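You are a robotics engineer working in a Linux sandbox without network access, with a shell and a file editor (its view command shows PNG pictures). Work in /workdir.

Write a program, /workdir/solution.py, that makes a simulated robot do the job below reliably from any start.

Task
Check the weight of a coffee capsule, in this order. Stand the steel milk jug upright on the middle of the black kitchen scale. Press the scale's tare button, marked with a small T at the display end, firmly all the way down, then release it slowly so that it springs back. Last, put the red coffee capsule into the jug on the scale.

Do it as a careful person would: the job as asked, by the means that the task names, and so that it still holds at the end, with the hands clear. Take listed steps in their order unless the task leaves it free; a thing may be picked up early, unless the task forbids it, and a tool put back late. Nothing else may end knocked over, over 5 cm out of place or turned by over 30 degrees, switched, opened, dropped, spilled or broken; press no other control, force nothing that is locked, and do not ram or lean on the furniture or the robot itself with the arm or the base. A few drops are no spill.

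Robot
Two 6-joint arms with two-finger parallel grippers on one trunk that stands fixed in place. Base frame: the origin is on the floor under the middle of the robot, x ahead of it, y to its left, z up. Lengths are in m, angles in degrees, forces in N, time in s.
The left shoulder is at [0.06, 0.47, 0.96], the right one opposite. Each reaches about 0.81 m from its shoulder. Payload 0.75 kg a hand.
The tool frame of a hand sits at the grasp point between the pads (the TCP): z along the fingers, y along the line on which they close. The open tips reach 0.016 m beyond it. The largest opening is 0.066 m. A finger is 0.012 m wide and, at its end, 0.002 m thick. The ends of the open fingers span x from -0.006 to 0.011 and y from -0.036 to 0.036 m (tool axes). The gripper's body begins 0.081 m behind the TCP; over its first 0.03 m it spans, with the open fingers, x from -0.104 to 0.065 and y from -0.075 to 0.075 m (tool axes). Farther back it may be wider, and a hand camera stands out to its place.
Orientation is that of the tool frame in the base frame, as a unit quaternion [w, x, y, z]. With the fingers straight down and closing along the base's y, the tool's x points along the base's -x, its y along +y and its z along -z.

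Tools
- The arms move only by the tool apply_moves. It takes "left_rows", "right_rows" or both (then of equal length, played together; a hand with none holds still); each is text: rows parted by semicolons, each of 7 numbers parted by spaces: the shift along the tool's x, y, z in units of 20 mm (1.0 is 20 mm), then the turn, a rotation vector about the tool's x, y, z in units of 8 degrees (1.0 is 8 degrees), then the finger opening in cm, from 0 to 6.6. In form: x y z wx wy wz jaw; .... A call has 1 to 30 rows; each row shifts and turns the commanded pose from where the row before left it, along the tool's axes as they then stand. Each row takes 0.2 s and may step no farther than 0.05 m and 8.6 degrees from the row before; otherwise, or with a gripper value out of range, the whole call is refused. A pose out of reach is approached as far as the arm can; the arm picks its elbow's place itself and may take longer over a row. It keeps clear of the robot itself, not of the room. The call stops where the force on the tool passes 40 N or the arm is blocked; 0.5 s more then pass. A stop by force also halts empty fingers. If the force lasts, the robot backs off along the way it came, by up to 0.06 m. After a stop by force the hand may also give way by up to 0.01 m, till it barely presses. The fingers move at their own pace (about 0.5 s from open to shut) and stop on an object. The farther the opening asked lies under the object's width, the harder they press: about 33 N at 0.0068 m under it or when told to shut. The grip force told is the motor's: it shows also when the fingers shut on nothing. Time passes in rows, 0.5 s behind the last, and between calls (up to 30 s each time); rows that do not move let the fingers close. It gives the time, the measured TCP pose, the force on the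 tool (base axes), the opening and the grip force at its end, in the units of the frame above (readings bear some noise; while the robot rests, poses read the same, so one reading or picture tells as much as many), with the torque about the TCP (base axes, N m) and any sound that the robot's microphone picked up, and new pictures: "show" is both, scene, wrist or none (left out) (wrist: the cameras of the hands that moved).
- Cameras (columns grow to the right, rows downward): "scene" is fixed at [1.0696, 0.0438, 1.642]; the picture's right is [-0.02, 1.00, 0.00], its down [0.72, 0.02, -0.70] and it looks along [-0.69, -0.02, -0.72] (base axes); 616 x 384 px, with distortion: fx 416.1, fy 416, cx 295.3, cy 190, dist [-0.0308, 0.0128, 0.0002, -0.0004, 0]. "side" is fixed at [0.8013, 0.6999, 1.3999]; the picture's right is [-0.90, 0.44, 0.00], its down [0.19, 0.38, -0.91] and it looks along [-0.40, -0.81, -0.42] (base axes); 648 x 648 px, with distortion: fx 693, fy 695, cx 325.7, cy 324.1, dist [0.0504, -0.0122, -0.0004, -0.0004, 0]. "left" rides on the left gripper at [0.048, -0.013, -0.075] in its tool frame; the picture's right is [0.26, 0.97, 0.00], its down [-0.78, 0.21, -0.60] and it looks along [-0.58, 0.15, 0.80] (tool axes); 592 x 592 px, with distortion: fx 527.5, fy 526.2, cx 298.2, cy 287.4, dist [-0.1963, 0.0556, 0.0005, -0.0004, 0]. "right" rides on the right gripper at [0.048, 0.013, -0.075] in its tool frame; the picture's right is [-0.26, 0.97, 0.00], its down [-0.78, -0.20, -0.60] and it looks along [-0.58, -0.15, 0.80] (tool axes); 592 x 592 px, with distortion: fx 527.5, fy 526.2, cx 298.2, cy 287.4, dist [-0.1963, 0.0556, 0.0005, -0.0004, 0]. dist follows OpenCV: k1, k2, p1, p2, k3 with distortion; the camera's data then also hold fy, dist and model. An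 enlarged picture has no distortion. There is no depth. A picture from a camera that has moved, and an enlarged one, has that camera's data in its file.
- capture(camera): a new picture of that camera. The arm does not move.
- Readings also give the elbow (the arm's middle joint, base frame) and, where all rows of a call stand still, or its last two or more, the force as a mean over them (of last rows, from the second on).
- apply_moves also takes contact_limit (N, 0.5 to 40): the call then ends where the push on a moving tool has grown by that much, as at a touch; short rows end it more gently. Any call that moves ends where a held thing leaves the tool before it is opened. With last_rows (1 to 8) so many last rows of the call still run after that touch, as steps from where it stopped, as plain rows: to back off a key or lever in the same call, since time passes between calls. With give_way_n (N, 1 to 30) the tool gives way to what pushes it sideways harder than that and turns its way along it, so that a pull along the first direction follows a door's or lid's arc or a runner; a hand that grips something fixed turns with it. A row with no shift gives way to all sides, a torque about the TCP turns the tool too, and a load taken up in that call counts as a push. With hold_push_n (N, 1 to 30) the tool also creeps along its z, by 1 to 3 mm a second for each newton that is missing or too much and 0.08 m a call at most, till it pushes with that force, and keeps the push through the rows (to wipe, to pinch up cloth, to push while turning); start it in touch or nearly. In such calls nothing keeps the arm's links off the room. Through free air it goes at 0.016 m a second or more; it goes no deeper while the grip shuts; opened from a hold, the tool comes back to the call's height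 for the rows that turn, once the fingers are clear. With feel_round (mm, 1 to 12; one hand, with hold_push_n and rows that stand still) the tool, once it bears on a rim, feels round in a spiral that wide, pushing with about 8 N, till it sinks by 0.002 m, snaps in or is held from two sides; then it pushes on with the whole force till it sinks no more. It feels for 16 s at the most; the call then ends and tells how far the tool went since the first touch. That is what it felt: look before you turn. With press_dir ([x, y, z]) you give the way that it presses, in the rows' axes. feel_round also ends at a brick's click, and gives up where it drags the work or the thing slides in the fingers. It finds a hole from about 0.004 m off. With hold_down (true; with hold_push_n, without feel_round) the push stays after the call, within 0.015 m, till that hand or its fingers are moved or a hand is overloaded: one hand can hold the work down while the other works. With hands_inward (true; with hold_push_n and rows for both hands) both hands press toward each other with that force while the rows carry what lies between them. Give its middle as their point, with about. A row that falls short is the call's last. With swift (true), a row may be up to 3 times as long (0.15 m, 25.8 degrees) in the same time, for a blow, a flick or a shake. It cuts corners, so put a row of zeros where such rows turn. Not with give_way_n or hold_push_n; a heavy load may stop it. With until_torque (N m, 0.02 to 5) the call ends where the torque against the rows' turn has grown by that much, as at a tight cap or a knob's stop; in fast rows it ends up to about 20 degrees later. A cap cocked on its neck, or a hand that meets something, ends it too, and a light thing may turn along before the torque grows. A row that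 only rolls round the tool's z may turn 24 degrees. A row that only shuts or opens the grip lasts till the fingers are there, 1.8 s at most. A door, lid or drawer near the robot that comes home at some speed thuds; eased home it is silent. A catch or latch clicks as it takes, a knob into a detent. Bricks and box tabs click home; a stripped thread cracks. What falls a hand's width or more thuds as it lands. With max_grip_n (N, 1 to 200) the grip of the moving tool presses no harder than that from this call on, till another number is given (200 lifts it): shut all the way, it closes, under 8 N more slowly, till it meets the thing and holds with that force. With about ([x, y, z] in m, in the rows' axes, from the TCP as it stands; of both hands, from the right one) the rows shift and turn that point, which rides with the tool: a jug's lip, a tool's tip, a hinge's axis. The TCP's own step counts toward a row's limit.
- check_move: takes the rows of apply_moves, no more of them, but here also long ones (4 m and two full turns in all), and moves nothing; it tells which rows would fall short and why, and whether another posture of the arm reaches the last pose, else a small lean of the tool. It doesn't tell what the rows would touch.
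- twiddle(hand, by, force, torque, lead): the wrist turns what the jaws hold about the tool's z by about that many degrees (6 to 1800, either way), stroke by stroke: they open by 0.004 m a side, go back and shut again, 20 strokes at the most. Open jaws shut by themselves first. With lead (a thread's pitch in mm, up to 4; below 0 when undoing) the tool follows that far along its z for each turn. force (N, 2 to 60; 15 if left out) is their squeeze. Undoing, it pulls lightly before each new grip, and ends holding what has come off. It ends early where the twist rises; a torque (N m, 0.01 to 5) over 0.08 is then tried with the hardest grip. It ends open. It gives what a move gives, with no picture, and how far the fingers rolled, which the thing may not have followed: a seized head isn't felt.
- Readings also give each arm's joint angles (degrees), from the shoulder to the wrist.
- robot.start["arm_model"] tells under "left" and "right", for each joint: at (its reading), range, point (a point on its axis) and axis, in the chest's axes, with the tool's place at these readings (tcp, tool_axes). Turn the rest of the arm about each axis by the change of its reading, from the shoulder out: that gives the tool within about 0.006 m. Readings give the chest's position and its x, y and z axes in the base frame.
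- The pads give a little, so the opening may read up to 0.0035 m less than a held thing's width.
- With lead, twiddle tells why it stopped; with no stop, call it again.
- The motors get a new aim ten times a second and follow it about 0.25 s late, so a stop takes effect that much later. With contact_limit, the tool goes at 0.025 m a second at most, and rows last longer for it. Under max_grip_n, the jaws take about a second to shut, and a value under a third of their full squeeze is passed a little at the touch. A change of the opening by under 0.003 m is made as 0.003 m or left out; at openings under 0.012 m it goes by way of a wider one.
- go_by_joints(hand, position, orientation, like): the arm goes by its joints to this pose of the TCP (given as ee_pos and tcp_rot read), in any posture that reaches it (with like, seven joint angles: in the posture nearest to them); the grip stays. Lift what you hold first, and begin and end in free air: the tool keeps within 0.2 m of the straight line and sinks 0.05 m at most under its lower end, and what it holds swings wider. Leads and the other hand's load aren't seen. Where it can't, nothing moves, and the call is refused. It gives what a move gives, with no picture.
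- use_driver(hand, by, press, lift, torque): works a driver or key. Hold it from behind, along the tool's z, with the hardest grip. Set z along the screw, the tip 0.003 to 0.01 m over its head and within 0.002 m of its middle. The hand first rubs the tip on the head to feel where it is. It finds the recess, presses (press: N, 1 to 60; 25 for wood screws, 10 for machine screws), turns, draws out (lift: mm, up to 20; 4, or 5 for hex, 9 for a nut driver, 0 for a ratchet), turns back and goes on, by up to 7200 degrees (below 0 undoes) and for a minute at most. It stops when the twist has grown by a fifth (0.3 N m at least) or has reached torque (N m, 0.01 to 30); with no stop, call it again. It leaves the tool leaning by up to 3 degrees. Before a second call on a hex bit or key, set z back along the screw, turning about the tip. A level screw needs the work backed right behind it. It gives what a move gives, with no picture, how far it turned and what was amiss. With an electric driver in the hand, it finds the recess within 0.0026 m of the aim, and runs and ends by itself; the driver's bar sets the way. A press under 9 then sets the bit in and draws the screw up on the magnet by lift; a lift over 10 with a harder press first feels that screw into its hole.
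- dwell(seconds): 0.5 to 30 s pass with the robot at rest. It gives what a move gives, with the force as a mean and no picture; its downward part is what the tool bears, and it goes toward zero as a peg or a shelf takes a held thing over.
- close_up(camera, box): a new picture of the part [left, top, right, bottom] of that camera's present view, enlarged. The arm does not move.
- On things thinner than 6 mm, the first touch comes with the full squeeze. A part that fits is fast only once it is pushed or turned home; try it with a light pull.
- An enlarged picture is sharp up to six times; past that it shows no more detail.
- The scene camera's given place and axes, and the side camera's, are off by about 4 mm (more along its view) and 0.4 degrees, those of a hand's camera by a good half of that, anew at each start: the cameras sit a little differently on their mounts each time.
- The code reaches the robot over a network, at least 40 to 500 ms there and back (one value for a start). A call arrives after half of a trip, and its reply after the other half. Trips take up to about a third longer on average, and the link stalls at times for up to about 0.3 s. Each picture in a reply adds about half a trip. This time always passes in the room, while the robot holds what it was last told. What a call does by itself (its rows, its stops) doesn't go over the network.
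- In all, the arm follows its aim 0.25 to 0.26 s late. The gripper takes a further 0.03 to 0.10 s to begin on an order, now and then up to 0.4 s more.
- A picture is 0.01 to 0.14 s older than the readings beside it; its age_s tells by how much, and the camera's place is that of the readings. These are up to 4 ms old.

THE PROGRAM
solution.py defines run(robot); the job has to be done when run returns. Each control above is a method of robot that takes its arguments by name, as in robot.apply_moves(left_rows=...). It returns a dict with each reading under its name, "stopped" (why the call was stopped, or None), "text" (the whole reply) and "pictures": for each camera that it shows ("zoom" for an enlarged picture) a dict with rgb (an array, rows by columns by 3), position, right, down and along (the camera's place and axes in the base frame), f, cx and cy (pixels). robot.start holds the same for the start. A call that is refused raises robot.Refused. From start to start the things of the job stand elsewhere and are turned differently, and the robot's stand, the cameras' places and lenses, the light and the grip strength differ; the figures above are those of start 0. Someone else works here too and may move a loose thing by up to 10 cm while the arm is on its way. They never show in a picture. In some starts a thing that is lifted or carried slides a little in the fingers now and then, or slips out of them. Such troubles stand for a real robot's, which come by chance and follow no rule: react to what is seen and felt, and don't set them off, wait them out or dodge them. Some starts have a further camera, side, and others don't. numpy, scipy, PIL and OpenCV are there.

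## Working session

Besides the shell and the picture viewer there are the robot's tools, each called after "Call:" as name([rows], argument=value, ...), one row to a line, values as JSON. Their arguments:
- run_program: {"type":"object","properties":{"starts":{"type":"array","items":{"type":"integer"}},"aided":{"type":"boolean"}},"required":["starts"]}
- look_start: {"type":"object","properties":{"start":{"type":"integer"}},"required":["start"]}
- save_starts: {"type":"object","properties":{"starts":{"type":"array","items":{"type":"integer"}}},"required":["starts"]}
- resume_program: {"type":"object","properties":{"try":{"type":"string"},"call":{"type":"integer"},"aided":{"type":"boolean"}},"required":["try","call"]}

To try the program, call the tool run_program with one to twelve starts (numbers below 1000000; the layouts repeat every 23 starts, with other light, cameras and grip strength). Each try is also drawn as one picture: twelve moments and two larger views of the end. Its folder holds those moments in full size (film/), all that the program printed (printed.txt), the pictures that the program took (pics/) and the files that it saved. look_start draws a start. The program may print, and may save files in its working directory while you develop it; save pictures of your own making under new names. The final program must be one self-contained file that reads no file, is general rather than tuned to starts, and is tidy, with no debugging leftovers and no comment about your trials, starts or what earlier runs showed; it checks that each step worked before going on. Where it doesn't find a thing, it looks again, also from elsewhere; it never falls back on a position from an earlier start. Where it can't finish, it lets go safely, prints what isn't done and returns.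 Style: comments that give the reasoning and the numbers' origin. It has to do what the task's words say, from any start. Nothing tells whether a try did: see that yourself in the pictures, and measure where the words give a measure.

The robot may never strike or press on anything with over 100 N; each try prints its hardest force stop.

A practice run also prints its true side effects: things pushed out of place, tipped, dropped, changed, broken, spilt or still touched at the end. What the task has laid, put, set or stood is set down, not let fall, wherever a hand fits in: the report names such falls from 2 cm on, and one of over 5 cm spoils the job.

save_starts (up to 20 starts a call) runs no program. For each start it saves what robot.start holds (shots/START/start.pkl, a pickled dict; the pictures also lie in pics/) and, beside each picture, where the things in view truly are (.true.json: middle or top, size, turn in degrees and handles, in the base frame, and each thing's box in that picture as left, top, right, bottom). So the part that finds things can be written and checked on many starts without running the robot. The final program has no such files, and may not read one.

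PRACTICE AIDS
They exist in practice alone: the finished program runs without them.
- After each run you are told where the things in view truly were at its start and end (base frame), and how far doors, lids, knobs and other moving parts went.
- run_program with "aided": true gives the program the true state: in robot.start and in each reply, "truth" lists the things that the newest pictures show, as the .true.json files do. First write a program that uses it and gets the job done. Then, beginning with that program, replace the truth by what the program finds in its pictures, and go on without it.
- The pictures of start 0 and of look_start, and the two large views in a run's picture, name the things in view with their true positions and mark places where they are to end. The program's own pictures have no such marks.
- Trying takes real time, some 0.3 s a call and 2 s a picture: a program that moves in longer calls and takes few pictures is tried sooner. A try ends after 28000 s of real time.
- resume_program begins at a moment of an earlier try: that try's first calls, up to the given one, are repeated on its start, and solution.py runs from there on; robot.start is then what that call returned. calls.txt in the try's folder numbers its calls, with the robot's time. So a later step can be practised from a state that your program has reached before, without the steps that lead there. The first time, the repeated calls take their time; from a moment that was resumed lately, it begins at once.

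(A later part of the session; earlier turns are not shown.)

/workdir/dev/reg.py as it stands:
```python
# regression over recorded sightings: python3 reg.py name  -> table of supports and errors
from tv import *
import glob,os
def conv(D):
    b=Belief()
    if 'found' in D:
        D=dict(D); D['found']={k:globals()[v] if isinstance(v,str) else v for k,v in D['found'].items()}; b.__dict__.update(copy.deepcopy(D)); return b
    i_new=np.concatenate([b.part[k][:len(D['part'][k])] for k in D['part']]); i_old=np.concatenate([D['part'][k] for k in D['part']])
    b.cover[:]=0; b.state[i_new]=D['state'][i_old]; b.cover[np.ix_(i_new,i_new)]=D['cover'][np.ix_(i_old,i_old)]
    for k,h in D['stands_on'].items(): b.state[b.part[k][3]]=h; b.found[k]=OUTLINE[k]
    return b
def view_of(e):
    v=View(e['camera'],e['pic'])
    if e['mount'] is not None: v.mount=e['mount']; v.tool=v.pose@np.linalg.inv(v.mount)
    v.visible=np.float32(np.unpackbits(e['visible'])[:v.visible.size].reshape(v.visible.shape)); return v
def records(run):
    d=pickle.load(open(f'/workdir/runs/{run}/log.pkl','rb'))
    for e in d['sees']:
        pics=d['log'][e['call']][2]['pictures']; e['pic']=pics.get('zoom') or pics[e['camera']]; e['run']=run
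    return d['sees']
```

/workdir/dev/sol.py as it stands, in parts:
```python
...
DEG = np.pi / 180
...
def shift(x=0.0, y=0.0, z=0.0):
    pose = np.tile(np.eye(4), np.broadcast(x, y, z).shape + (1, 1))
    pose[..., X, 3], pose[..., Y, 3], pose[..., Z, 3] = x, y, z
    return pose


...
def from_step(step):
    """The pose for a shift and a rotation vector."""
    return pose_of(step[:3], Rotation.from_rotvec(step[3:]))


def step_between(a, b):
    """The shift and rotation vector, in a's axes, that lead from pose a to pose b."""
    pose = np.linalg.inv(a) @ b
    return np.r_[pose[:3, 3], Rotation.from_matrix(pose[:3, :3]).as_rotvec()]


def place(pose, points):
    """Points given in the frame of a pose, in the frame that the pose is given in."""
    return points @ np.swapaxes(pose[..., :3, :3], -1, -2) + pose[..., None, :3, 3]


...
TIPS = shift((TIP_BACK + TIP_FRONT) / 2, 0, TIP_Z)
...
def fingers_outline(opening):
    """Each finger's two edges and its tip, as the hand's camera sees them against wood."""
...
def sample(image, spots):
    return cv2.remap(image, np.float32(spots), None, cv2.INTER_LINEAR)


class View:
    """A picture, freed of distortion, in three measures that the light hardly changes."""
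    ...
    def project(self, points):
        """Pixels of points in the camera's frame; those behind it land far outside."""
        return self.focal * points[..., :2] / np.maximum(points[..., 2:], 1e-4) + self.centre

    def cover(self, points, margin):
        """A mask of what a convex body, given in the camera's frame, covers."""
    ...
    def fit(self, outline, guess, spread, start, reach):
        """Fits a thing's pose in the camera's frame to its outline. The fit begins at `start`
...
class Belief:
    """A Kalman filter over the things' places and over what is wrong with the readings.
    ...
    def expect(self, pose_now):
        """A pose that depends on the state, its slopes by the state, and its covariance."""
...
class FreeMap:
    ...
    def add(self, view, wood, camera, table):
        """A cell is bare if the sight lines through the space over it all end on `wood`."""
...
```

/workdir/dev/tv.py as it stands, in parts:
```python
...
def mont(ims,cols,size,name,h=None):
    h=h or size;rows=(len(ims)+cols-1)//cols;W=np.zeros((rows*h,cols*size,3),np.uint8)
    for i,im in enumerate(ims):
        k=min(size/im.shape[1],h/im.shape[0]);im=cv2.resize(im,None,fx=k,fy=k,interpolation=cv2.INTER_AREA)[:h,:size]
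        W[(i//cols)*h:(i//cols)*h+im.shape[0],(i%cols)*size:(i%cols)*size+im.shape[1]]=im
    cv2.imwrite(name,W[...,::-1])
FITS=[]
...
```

```bash
cd /workdir; cat > dev/r_fing2.py <<'EOF'
from reg import *
import sol
def test(v,opening):
    b=Belief(); FITS.clear()
    guess, slopes, spread = b.expect(lambda: np.linalg.inv(v.mount @ from_step(b[f"{v.camera} camera"])))
    spread += np.diag(b.SIGHTING / 10) ** 2
    fits=[v.fit(lambda eye: [('fing',*x[1:]) for x in fingers_outline(opening)], guess, spread, shift(x,y)@guess, 0.003) for x in np.arange(-6,7,3)/1000 for y in np.arange(-6,7,3)/1000]
    step,info,sup,share=max(fits,key=lambda f:f[2]*f[3])
    T=guess@from_step(step); tip=place(T,TIPS[None,:3,3])[0]; tip0=place(guess,TIPS[None,:3,3])[0]
    im=np.uint8(np.clip(v.rgb*1.3,0,255))
    for P_,c in((guess,(255,0,0)),(T,(0,255,0))):
        for e in fingers_outline(opening):
            for u in v.project(place(P_,e[1])): cv2.circle(im,tuple(int(a) for a in np.round(u)),2,c,-1)
    return sup,share,sum(f[2]>sup-.05 for f in fits),guess[:3,:3].T@(tip-tip0)*1000,step@np.linalg.solve(spread,step),im
_es=View.edge_strength
def es(s,cue,lines):
    if cue=='fing':
        def step(im):
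            x=sample(im,lines); return x[:,2:]-x[:,:-2]
        return np.maximum(step(s.yellow),0.7*step(s.light))
    return _es(s,cue,lines)
View.edge_strength=es
ims=[]
for run in sys.argv[1:]:
    d=pickle.load(open('runs/'+run+'/log.pkl','rb')); print(run)
    R=[e for e in records(run) if e['camera']=='left']; seen=set()
    for e in R:
        if e['call'] in seen: continue
        seen.add(e['call'])
        if len(seen)>6: break
        op=[r for n,k,r in d['log'][:e['call']+1] if 'left_opening' in r][-1]['left_opening']
        v=View('left',e['pic']); v.mount=e['mount']; t0=time.time()
        a=test(v,op)
        print('  ',e['call'],'%.1f'%(op*1000),'sup %.2f share %.2f n %d'%a[:3],a[3].round(1),'chi %.1f'%a[4],'%.1fs'%(time.time()-t0))
        if len(seen)<3: ims.append(a[5])
mont(ims,3,600,'dev/m0.png')
EOF
OMP_NUM_THREADS=1 timeout 500 python3 -u dev/r_fing2.py 018_start2 018_start11 018_start21
```

```text
018_start2
   47 66.0 sup 0.76 share 0.82 n 2 [ 2.9 -4.2 -0.5] chi 5.5 0.8s
   49 66.0 sup 0.65 share 0.82 n 3 [ 2.7 -4.2 -1.7] chi 5.1 0.9s
   51 66.0 sup 0.56 share 0.86 n 9 [ 1.8 -3.   2.4] chi 4.2 0.9s
   77 66.0 sup 0.61 share 0.82 n 14 [ 2.7 -4.2 -1.6] chi 5.1 0.9s
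   79 66.0 sup 0.74 share 0.82 n 1 [ 4.7  0.7 -3.3] chi 4.5 0.9s
   81 66.0 sup 0.62 share 0.84 n 3 [ 2.7 -4.2 -1.7] chi 5.1 0.9s
018_start11
   12 65.9 sup 0.98 share 0.80 n 3 [ 6.6 -0.4 -3.6] chi 7.7 0.7s
   14 65.9 sup 0.93 share 0.80 n 1 [ 6.6 -0.4 -3.6] chi 7.6 0.6s
   16 65.9 sup 0.87 share 0.80 n 2 [ 6.5 -0.4 -3.2] chi 7.4 0.7s
   34 65.9 sup 1.00 share 0.80 n 5 [ 6.6 -0.4 -3.5] chi 7.7 0.7s
   36 65.9 sup 0.98 share 0.80 n 3 [ 6.6 -0.4 -3.6] chi 7.7 0.7s
   42 65.9 sup 0.93 share 0.80 n 3 [ 6.6 -0.4 -3.4] chi 7.6 0.5s
018_start21
   12 66.0 sup 0.72 share 0.82 n 3 [ 2.6  2.  -3. ] chi 3.1 0.8s
   14 66.0 sup 0.69 share 0.86 n 3 [ 0.8 -2.8  1. ] chi 2.3 0.8s
   16 66.0 sup 0.74 share 0.82 n 1 [ 2.6  2.  -3. ] chi 3.1 0.8s
   35 66.0 sup 0.72 share 0.82 n 1 [ 2.6  2.  -3. ] chi 3.1 0.8s
   37 66.0 sup 0.71 share 0.86 n 7 [ 0.8 -2.8  1. ] chi 2.3 0.8s
   39 66.0 sup 0.67 share 0.86 n 5 [ 0.8 -2.8  0.9] chi 2.2 0.8s
```

View /workdir/dev/m0.png

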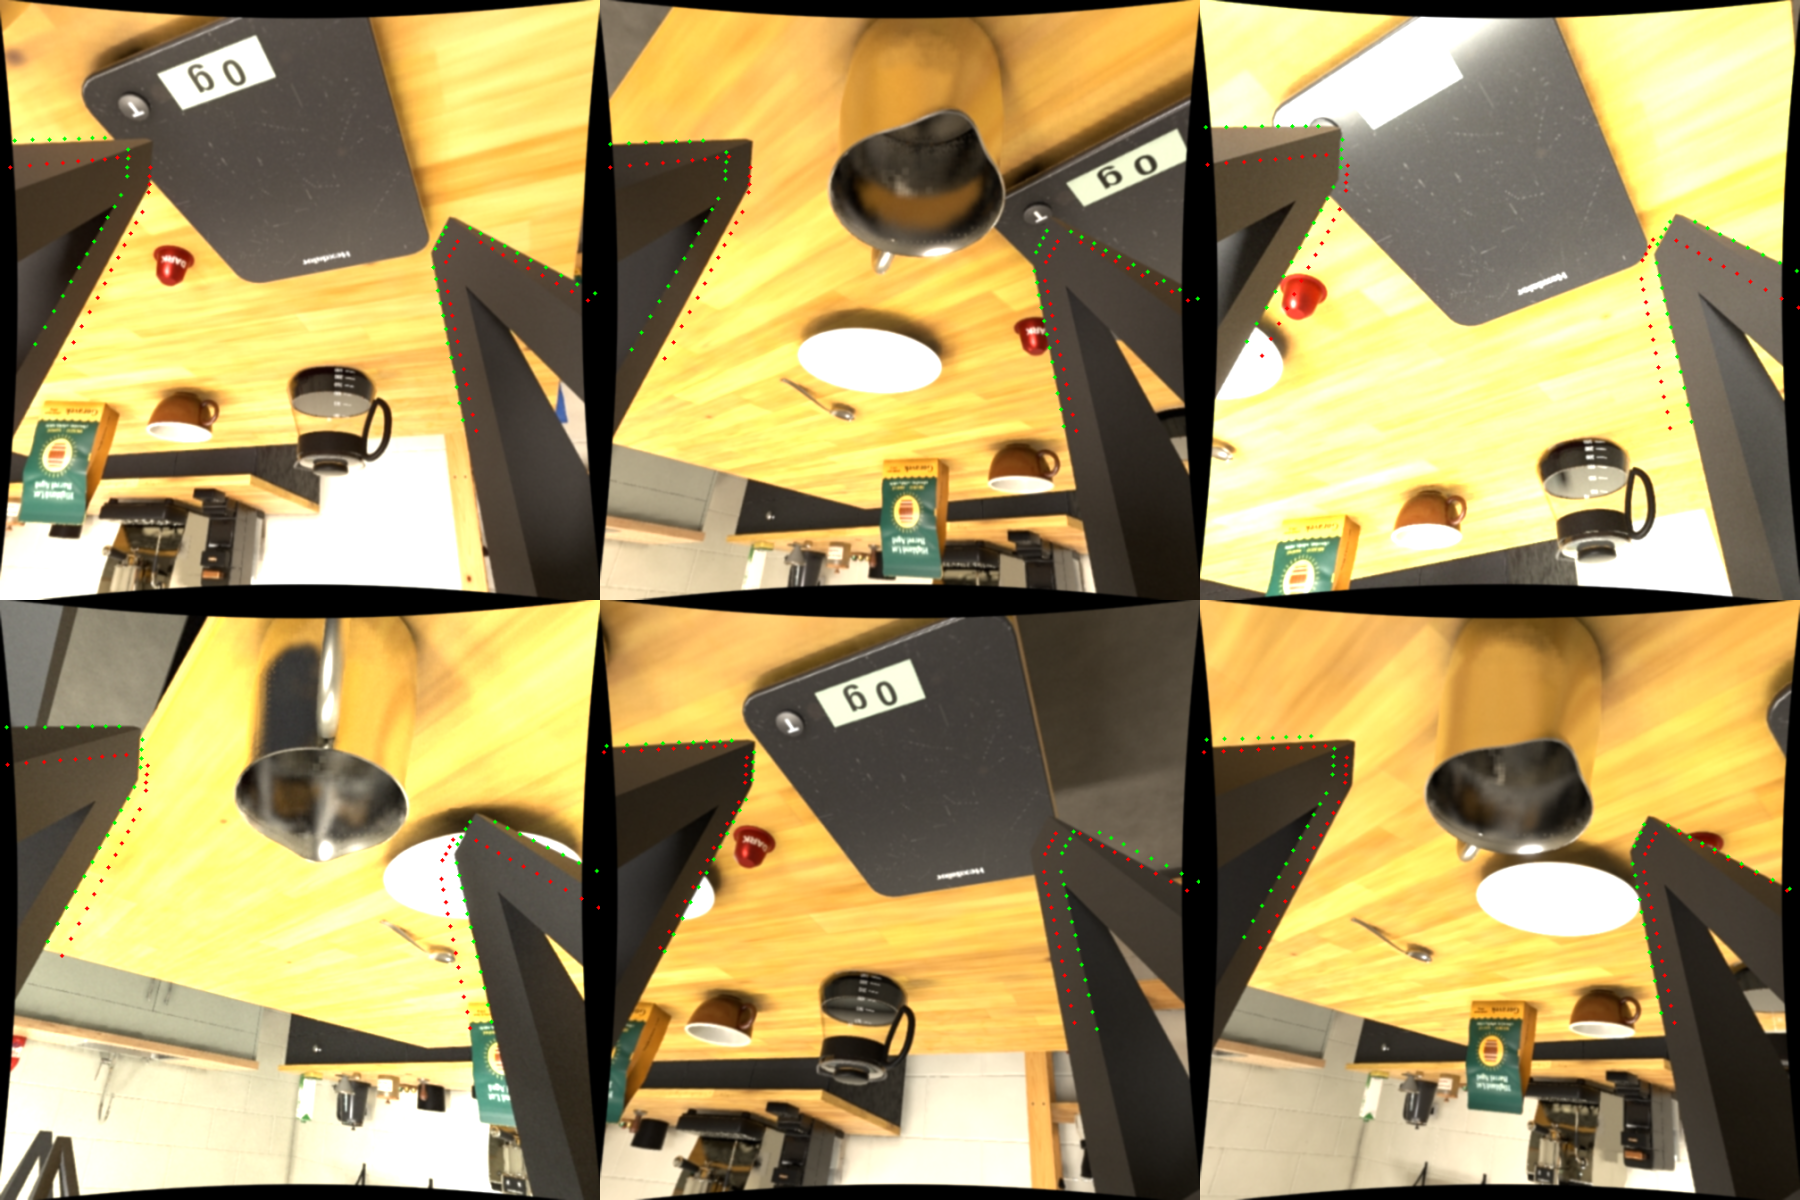

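```bash
cd /workdir; cat > dev/r_fing3.py <<'EOF'
from reg import *
import sol
ims=[]
for run in sys.argv[1:]:
    run,k=run.split(':');k=int(k)
    d=pickle.load(open('runs/'+run+'/log.pkl','rb')); print(run)
    e=[e for e in records(run) if e['call']==k][0]
    op=[r for n,k,r in d['log'][:e['call']+1] if 'left_opening' in r][-1]['left_opening']
    v=View('left',e['pic']); v.mount=e['mount']; b=Belief(); print({k:x for k,x in e['pic'].items() if k in('f','fy','cx','cy','dist')},e['pic']['rgb'].shape, v.mount[:3,3]*1000)
    guess, slopes, spread = b.expect(lambda: np.linalg.inv(v.mount @ from_step(b[f"{v.camera} camera"])))
    for wide in 1,9:
      for do in (0,-1,-2,-3,-4) if wide==1 else (0,):
        fits=[v.fit(lambda eye: fingers_outline(op+do/1000), guess, spread*wide, shift(x,y,z)@guess, 0.003) for x in np.arange(-6,7,3)/1000 for y in np.arange(-6,7,3)/1000 for z in (-.004,0,.004)]
        step,info,sup,share=max(fits,key=lambda f:f[2]*f[3])
        T=guess@from_step(step); print('  wide',wide,do,'sup %.2f'%sup,(step_between(v.mount,np.linalg.inv(T))*np.repeat([1000,1/DEG],3)).round(2),sum(f[2]>sup-.05 for f in fits))
        if do==0 and wide==1:
            im=np.uint8(np.clip(v.rgb*1.3,0,255))
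            for e_ in fingers_outline(op):
                for u in v.project(place(T,e_[1])): cv2.circle(im,tuple(int(a) for a in np.round(u)),2,(0,255,0),-1)
            ims.append(im)
mont(ims,3,600,'dev/m0.png')
EOF
OMP_NUM_THREADS=1 timeout 500 python3 -u dev/r_fing3.py 018_start2:47 018_start21:14 018_start11:12
```

```text
018_start2
{'f': 527.5, 'cx': 298.2, 'cy': 287.4, 'fy': 526.2, 'dist': array([-0.2 ,  0.06,  0.  , -0.  ,  0.  ])} (592, 592, 3) [ 48.58 -13.2  -74.91]
  wide 1 0 sup 0.87 [ 3.29  2.48  2.96 -0.04  0.05  0.04] 1
  wide 1 -1 sup 0.88 [ 1.26  3.8  -2.78 -0.06  0.03 -0.01] 4
  wide 1 -2 sup 0.88 [ 1.28  3.51 -1.29 -0.05  0.03 -0.02] 29
  wide 1 -3 sup 0.88 [ 1.28  3.24  0.22 -0.05  0.03 -0.03] 54
  wide 1 -4 sup 0.88 [ 1.29  2.9   1.85 -0.04  0.03 -0.04] 45
  wide 9 0 sup 0.88 [ 1.17  4.68 -5.29 -0.06  0.05 -0.21] 45
018_start21
{'f': 527.5, 'cx': 298.2, 'cy': 287.4, 'fy': 526.2, 'dist': array([-0.2 ,  0.06,  0.  , -0.  ,  0.  ])} (592, 592, 3) [ 46.93 -12.34 -75.45]
  wide 1 0 sup 0.67 [ 2.44  1.71  0.06 -0.03  0.04  0.02] 8
  wide 1 -1 sup 0.96 [ 0.53  2.42 -4.83 -0.05  0.02 -0.01] 2
  wide 1 -2 sup 0.96 [ 0.56  2.11 -3.36 -0.04  0.02 -0.  ] 55
  wide 1 -3 sup 0.96 [ 0.59  1.77 -1.81 -0.04  0.02 -0.  ] 72
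  wide 1 -4 sup 0.96 [ 0.6   1.41 -0.22 -0.03  0.02  0.  ] 70
  wide 9 0 sup 0.94 [ 0.49  2.98 -7.19 -0.13  0.05 -0.05] 20
018_start11
{'f': 527.5, 'cx': 298.2, 'cy': 287.4, 'fy': 526.2, 'dist': array([-0.2 ,  0.06,  0.  , -0.  ,  0.  ])} (592, 592, 3) [ 48.83 -12.35 -75.44]
  wide 1 0 sup 0.73 [-1.27  2.85  6.86 -0.04 -0.03  0.01] 1
  wide 1 -1 sup 0.35 [-3.3   2.33  2.09 -0.04 -0.06  0.03] 11
  wide 1 -2 sup 0.35 [-3.36  2.4   3.15 -0.04 -0.06  0.03] 9
  wide 1 -3 sup 0.38 [-3.51  2.49  4.04 -0.04 -0.07  0.02] 6
  wide 1 -4 sup 0.45 [-3.89  2.43  4.21 -0.04 -0.07  0.02] 2
  wide 9 0 sup 0.73 [-1.24  2.75  7.14 -0.06 -0.03  0.05] 20
```

View /workdir/dev/m0.png

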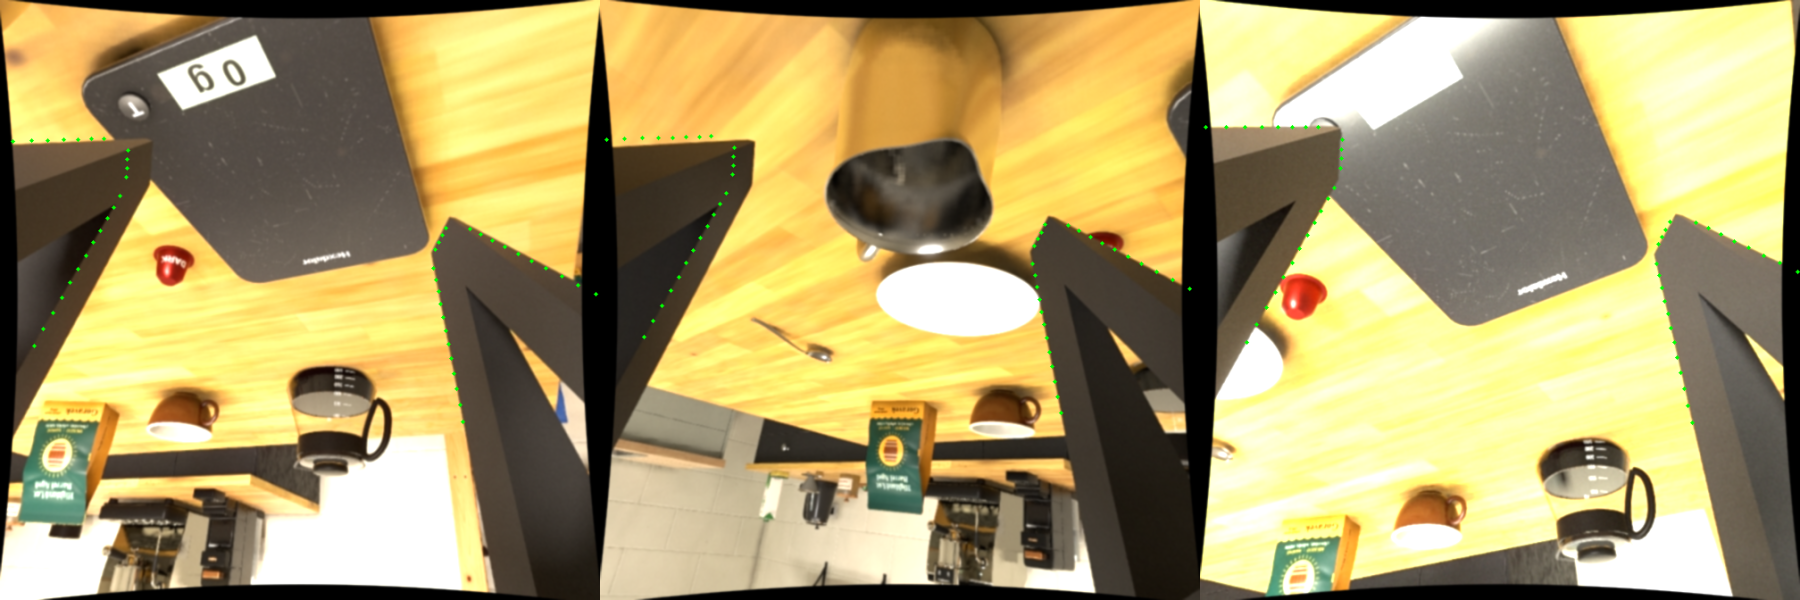

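```bash
cd /workdir; cat > dev/r_fing2.py <<'EOF'
from reg import *
import sol
def test(v,opening):
    b=Belief(); FITS.clear()
    k=b.part[f'{v.camera} camera'][2]; b.cover[k,k]=.005**2
    guess, slopes, spread = b.expect(lambda: np.linalg.inv(v.mount @ from_step(b[f"{v.camera} camera"])))
    spread += np.diag(b.SIGHTING / 10) ** 2
    g=v.rgb[...,1]; w=g[v.wood>.3]; v.shade=g/(np.median(w) if w.size else 255)
    fits=[v.fit(lambda eye: [('fing',*x[1:]) for x in fingers_outline(opening)], guess, spread, shift(x,y,z)@guess, 0.005) for x in (-.004,0,.004) for y in (-.004,0,.004) for z in (-.005,0,.005)]
    step,info,sup,share=max(fits,key=lambda f:f[2])
    T=guess@from_step(step)
    return sup,share,sum(f[2]>sup-.05 for f in fits),step_between(v.mount,np.linalg.inv(T))[:3]*1000,fits[13][2]
_es=View.edge_strength
def es(s,cue,lines):
    if cue=='fing':
        x=sample(s.shade,lines); return 0.3*(x[:,2:]-x[:,:-2])
    return _es(s,cue,lines)
View.edge_strength=es
for run in sorted(glob.glob('runs/'+sys.argv[1]+'*')):
  if not os.path.exists(run+'/log.pkl'): continue
  d=pickle.load(open(run+'/log.pkl','rb'))
  for side in 'left','right':
    R=[e for e in records(run[5:]) if e['camera']==side]; seen=set(); o=[]
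    for e in R:
        if e['call'] in seen: continue
        seen.add(e['call'])
        if len(seen)>3: break
        op=[r for n,k,r in d['log'][:e['call']+1] if side+'_opening' in r][-1][side+'_opening']
        v=View(side,e['pic']); v.mount=e['mount']
        a=test(v,op)
        o.append('%.2f/%.2f n%2d (%.2f)'%(*a[:3],a[4])+' %5.1f %5.1f %5.1f'%tuple(a[3]))
    if o: print(run[5:].ljust(12),side[0],' | '.join(o))
EOF
OMP_NUM_THREADS=1 timeout 550 python3 -u dev/r_fing2.py 018 > dev/o1.txt & OMP_NUM_THREADS=1 timeout 550 python3 -u dev/r_fing2.py 015 > dev/o2.txt; wait; cat dev/o1.txt dev/o2.txt
```

```text
018_start0   l 0.98/0.89 n27 (0.98)  -0.3   0.4  -3.3 | 0.96/0.89 n27 (0.96)  -0.3   0.4  -3.3 | 0.92/0.89 n27 (0.92)  -0.3   0.4  -3.3
018_start0   r 0.94/0.88 n27 (0.94)  -0.5   1.9  -0.6 | 0.53/0.88 n27 (0.51)  -0.4   2.0  -0.8
018_start1   l 0.58/0.89 n27 (0.58)  -0.0   0.5  -4.4 | 0.98/0.89 n27 (0.98)  -0.1   0.2  -4.0 | 0.49/0.88 n26 (0.49)   0.5  -0.4  -1.7
018_start11  l 0.91/0.80 n13 (0.89)  -1.2   2.8   7.0 | 0.91/0.80 n14 (0.91)  -1.2   2.6   7.2 | 0.73/0.80 n 9 (0.30)  -1.2   2.7   7.0
018_start11  r 0.56/0.86 n16 (0.54)   1.4   1.4   0.2 | 0.90/0.86 n27 (0.88)   1.5   2.9  -0.5
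018_start13  l 0.86/0.88 n27 (0.86)   0.7   1.0  -3.6 | 0.92/0.88 n27 (0.92)   0.6   1.0  -3.6 | 0.80/0.88 n27 (0.80)   0.6   1.0  -3.7
018_start14  l 0.73/0.88 n27 (0.73)   2.1   0.8  -0.8 | 0.73/0.86 n27 (0.69)   2.1   0.8  -0.9 | 0.92/0.86 n27 (0.92)   2.1   0.7  -0.7
018_start14  r 0.96/0.86 n27 (0.94)  -2.3  -0.4  -0.3 | 0.79/0.86 n27 (0.79)  -2.3  -0.4  -0.5 | 0.56/0.86 n23 (0.56)  -2.3  -0.3  -0.7
018_start15  l 0.85/0.84 n27 (0.85)  -1.4   1.3   1.4 | 0.96/0.84 n27 (0.96)  -1.4   1.3   1.4 | 0.87/0.84 n27 (0.87)  -1.4   1.4   1.3
018_start15  r 0.85/0.86 n27 (0.85)   1.9   0.2   0.4 | 0.96/0.86 n27 (0.96)   1.9   0.3   0.2
018_start17  l 0.77/0.84 n27 (0.74)   0.8   1.8   2.1 | 0.98/0.84 n27 (0.98)   0.7   1.8   2.3 | 0.85/0.84 n27 (0.85)   0.7   2.0   2.0
018_start17  r 0.98/0.93 n27 (0.98)  -0.8  -0.1  -8.5 | 0.90/0.93 n27 (0.90)  -0.8  -0.1  -8.5
018_start18  l 0.98/0.84 n27 (0.98)  -1.6  -1.8   0.1 | 1.00/0.84 n27 (1.00)  -1.6  -1.8   0.1 | 0.67/0.86 n25 (0.65)  -1.7  -1.7  -0.3
018_start2   l 0.49/0.88 n17 (0.49)   1.7   0.2  -1.0 | 0.51/0.84 n 4 (0.45)  -1.0   2.3   2.6 | 0.43/0.88 n27 (0.40)   1.7   0.1  -0.9
018_start2   r 0.88/0.88 n27 (0.88)   1.8   2.6  -1.0 | 0.53/0.88 n12 (0.53)   1.7   2.5  -0.9 | 0.98/0.88 n27 (0.96)   1.8   2.6  -1.1
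018_start21  l 0.80/0.89 n 2 (0.49)   0.5   2.9  -6.8 | 0.92/0.89 n 9 (0.55)   0.5   2.9  -6.8 | 0.86/0.89 n 8 (0.53)   0.5   2.9  -6.8
018_start22  l 0.86/0.88 n23 (0.86)  -1.8   2.5  -2.8 | 0.98/0.88 n27 (0.98)  -1.8   2.4  -2.6 | 0.90/0.88 n21 (0.90)  -1.8   2.2  -2.4
018_start22  r 0.94/0.89 n23 (0.92)   2.5   1.6  -3.7 | 0.88/0.88 n11 (0.67)   2.4   1.5  -3.5
018_start8   l 0.98/0.89 n27 (0.98)  -0.6   0.7  -4.2 | 0.98/0.89 n27 (0.98)  -0.6   0.7  -4.2 | 0.88/0.89 n27 (0.88)  -0.6   0.7  -4.3
018_start8   r 0.98/0.89 n27 (0.98)   0.8  -1.2  -2.9 | 0.88/0.89 n27 (0.88)   0.8  -1.2  -3.0
015_start1   l 0.00/0.00 n27 (0.00)   4.0   4.0   5.0 | 0.39/0.88 n25 (0.39)   0.0  -0.2  -3.6 | 0.46/0.89 n24 (0.44)  -0.1   0.5  -4.4
015_start10  l 0.90/0.91 n27 (0.90)  -0.5  -1.2  -6.0 | 0.92/0.89 n23 (0.92)  -0.5  -1.2  -6.0 | 0.90/0.89 n23 (0.90)  -0.5  -1.2  -6.0
015_start11  l 0.91/0.80 n14 (0.91)  -1.3   2.9   7.0 | 0.76/0.80 n14 (0.76)  -1.3   2.7   7.0 | 0.93/0.80 n14 (0.82)  -1.3   2.8   7.1
015_start11  r 1.00/0.86 n27 (1.00)   1.5   2.9  -0.5 | 0.94/0.86 n25 (0.94)   1.5   2.9  -0.5 | 0.81/0.86 n27 (0.81)   1.5   2.8  -0.4
015_start12  l 0.88/0.88 n 9 (0.82)  -1.9  -0.0  -2.3 | 0.96/0.88 n18 (0.96)  -1.9  -0.1  -2.2 | 0.94/0.88 n12 (0.92)  -1.9  -0.1  -2.2
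015_start2   l 0.49/0.88 n17 (0.49)   1.7   0.1  -0.9 | 0.48/0.89 n14 (0.45)  -0.1   1.9   1.1 | 0.51/0.84 n 4 (0.41)  -0.9   2.3   2.6
015_start2   r 0.86/0.88 n27 (0.86)   1.8   2.6  -1.0 | 0.71/0.88 n 4 (0.52)   1.7   2.5  -1.1 | 0.94/0.88 n27 (0.94)   1.8   2.6  -1.0
015_start3   l 0.78/0.89 n27 (0.78)   0.4   1.5  -3.2 | 0.98/0.88 n27 (0.98)   0.4   1.4  -3.0 | 0.90/0.88 n27 (0.90)   0.4   1.4  -3.0
015_start3   r 0.92/0.88 n27 (0.92)  -0.8  -0.5  -1.3 | 0.94/0.88 n27 (0.94)  -0.7  -0.5  -1.3 | 0.82/0.88 n27 (0.82)  -0.8  -0.5  -1.3
015_start4   l 0.85/0.86 n25 (0.85)   3.2   0.7  -0.6 | 1.00/0.86 n26 (1.00)   3.2   0.8  -0.6 | 0.92/0.86 n26 (0.92)   3.3   0.8  -0.8
015_start5   l 1.00/0.88 n27 (1.00)   2.2   0.9  -1.2 | 0.96/0.88 n27 (0.96)   2.2   0.9  -1.1 | 0.58/0.86 n 5 (0.46)   2.2   0.9  -1.2
015_start7   l 0.86/0.88 n27 (0.86)  -2.1  -1.0  -3.1 | 0.90/0.88 n27 (0.90)  -2.0  -1.0  -3.2 | 0.96/0.88 n26 (0.96)  -2.1  -1.0  -3.0
015_start9   l 0.90/0.86 n27 (0.90)  -0.0   1.0   0.1 | 0.88/0.86 n27 (0.88)  -0.0   1.0   0.2 | 0.92/0.86 n27 (0.92)  -0.0   1.0   0.2
```

```bash
cd /workdir; sed -i "s/k=b.part\[f'{v.camera} camera'\]\[2\]; b.cover\[k,k\]=.005\*\*2/k=b.part[f'{v.camera} camera'][:3]; b.cover[k,k]=np.array([.003,.003,.005])**2/; s/@guess, 0.005) for x in (-.004,0,.004) for y in (-.004,0,.004) for z in (-.005,0,.005)/@guess, 0.003) for x in (-.004,0,.004) for y in (-.004,0,.004) for z in (-.006,0,.006)/" dev/r_fing2.py
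OMP_NUM_THREADS=1 timeout 550 python3 -u dev/r_fing2.py 018 > dev/o1.txt & OMP_NUM_THREADS=1 timeout 550 python3 -u dev/r_fing2.py 015 > dev/o2.txt; wait; cat dev/o1.txt dev/o2.txt
```

```text
018_start0   l 0.98/0.89 n27 (0.98)  -0.4   0.4  -3.3 | 0.96/0.89 n25 (0.96)  -0.4   0.4  -3.3 | 0.92/0.89 n27 (0.92)  -0.3   0.4  -3.3
018_start0   r 0.96/0.88 n27 (0.96)  -0.5   2.0  -0.7 | 0.47/0.88 n26 (0.47)  -0.5   2.1  -1.0
018_start1   l 0.58/0.89 n24 (0.58)  -0.0   0.5  -4.4 | 0.98/0.89 n26 (0.98)  -0.1   0.2  -4.0 | 0.49/0.88 n21 (0.49)   0.5  -0.4  -1.8
018_start11  l 0.91/0.80 n 6 (0.00)  -1.3   2.9   6.9 | 0.91/0.80 n 7 (0.34)  -1.3   3.0   6.9 | 0.71/0.80 n 3 (0.00)  -1.3   3.0   6.8
018_start11  r 0.65/0.86 n 7 (0.54)   1.5   3.0  -0.6 | 0.88/0.86 n23 (0.88)   1.5   3.0  -0.7
018_start13  l 0.86/0.88 n25 (0.86)   0.7   1.1  -3.7 | 0.92/0.88 n25 (0.92)   0.6   1.1  -3.6 | 0.80/0.88 n26 (0.80)   0.7   1.1  -3.8
018_start14  l 0.73/0.88 n22 (0.73)   2.2   0.8  -0.9 | 0.71/0.88 n22 (0.69)   2.2   0.9  -0.9 | 0.92/0.88 n23 (0.92)   2.2   0.8  -0.8
018_start14  r 0.96/0.86 n24 (0.96)  -2.4  -0.5  -0.3 | 0.79/0.86 n24 (0.79)  -2.4  -0.4  -0.5 | 0.56/0.86 n19 (0.56)  -2.3  -0.3  -0.6
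018_start15  l 0.89/0.84 n25 (0.85)  -1.4   1.4   1.4 | 0.96/0.84 n25 (0.96)  -1.5   1.4   1.4 | 0.87/0.84 n27 (0.87)  -1.4   1.5   1.2
018_start15  r 0.85/0.86 n26 (0.85)   1.9   0.3   0.3 | 0.96/0.86 n24 (0.96)   2.0   0.3   0.2
018_start17  l 0.81/0.84 n21 (0.81)   0.8   2.0   2.0 | 0.98/0.84 n18 (0.96)   0.7   2.0   2.1 | 0.85/0.84 n26 (0.85)   0.7   2.2   1.8
018_start17  r 0.98/0.93 n11 (0.98)  -0.8  -0.1  -8.6 | 0.92/0.91 n16 (0.90)  -0.8  -0.1  -8.5
018_start18  l 0.98/0.84 n26 (0.98)  -1.6  -1.9   0.2 | 1.00/0.84 n26 (1.00)  -1.6  -1.9   0.2 | 0.67/0.86 n18 (0.67)  -1.8  -1.7  -0.3
018_start2   l 0.88/0.89 n 4 (0.49)   1.3   4.6  -5.0 | 0.51/0.84 n 8 (0.45)  -0.7   2.7   1.5 | 0.84/0.89 n 5 (0.50)   1.2   4.6  -4.9
018_start2   r 0.88/0.88 n23 (0.88)   1.8   2.7  -1.1 | 0.53/0.88 n18 (0.53)   1.7   2.8  -1.1 | 0.96/0.88 n24 (0.96)   1.8   2.8  -1.2
018_start21  l 0.80/0.91 n 1 (0.49)   0.6   3.1  -7.1 | 0.92/0.91 n 6 (0.57)   0.6   3.1  -7.0 | 0.86/0.91 n 6 (0.86)   0.6   3.1  -7.1
018_start22  l 0.86/0.88 n24 (0.82)  -1.8   2.7  -3.0 | 0.98/0.88 n26 (0.98)  -1.8   2.5  -2.7 | 0.90/0.88 n23 (0.90)  -1.9   2.4  -2.6
018_start22  r 0.94/0.89 n21 (0.92)   2.5   1.6  -3.8 | 0.86/0.89 n22 (0.86)   2.5   1.6  -3.6
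018_start8   l 0.98/0.89 n26 (0.98)  -0.6   0.8  -4.2 | 0.98/0.89 n24 (0.98)  -0.6   0.7  -4.2 | 0.88/0.89 n26 (0.88)  -0.6   0.8  -4.3
018_start8   r 0.98/0.89 n26 (0.98)   0.9  -1.3  -2.8 | 0.88/0.89 n24 (0.88)   0.8  -1.3  -2.9
015_start1   l 0.00/0.00 n27 (0.00)   4.0   4.0   6.0 | 0.39/0.88 n 9 (0.39)   0.0  -0.2  -3.6 | 0.47/0.88 n10 (0.46)  -0.2   0.4  -3.8
015_start10  l 0.90/0.89 n23 (0.90)  -0.5  -1.2  -6.0 | 0.92/0.89 n12 (0.51)  -0.5  -1.2  -5.9 | 0.90/0.89 n13 (0.55)  -0.5  -1.2  -5.9
015_start11  l 0.91/0.80 n 7 (0.00)  -1.3   3.0   6.8 | 0.76/0.80 n 6 (0.32)  -1.3   3.0   6.7 | 0.93/0.80 n 9 (0.36)  -1.3   2.9   6.9
015_start11  r 1.00/0.86 n24 (0.98)   1.5   3.0  -0.7 | 0.96/0.86 n23 (0.94)   1.5   3.0  -0.6 | 0.81/0.86 n25 (0.81)   1.5   2.9  -0.6
015_start12  l 0.88/0.88 n12 (0.82)  -1.9  -0.0  -2.3 | 0.96/0.88 n19 (0.96)  -2.0  -0.1  -2.2 | 0.94/0.88 n11 (0.94)  -1.9  -0.1  -2.2
015_start2   l 0.88/0.89 n 4 (0.49)   1.3   4.6  -5.0 | 0.96/0.89 n 8 (0.96)   1.2   4.6  -4.9 | 0.76/0.89 n 2 (0.41)   1.2   4.6  -5.0
015_start2   r 0.86/0.88 n23 (0.86)   1.8   2.7  -1.1 | 0.73/0.88 n12 (0.71)   1.8   2.9  -1.4 | 0.94/0.88 n24 (0.94)   1.8   2.7  -1.1
015_start3   l 0.78/0.89 n26 (0.76)   0.4   1.5  -3.3 | 0.98/0.88 n26 (0.98)   0.4   1.4  -3.0 | 0.90/0.88 n26 (0.90)   0.4   1.4  -3.0
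015_start3   r 0.92/0.88 n24 (0.92)  -0.8  -0.6  -1.3 | 0.94/0.88 n26 (0.94)  -0.8  -0.5  -1.3 | 0.82/0.88 n23 (0.82)  -0.8  -0.5  -1.3
015_start4   l 0.85/0.86 n20 (0.85)   3.3   0.8  -0.7 | 1.00/0.86 n21 (1.00)   3.3   0.8  -0.7 | 0.92/0.86 n21 (0.92)   3.3   0.9  -0.8
015_start5   l 1.00/0.88 n23 (1.00)   2.3   1.0  -1.2 | 0.96/0.88 n23 (0.96)   2.3   0.9  -1.2 | 0.58/0.86 n22 (0.57)   2.3   1.0  -1.3
015_start7   l 0.90/0.88 n23 (0.86)  -2.1  -1.0  -3.1 | 0.90/0.88 n21 (0.90)  -2.1  -1.0  -3.2 | 0.96/0.88 n17 (0.96)  -2.1  -1.1  -3.0
015_start9   l 0.90/0.86 n27 (0.90)  -0.0   1.1   0.1 | 0.88/0.86 n27 (0.88)  -0.0   1.1   0.1 | 0.92/0.86 n27 (0.92)  -0.0   1.0   0.2
```

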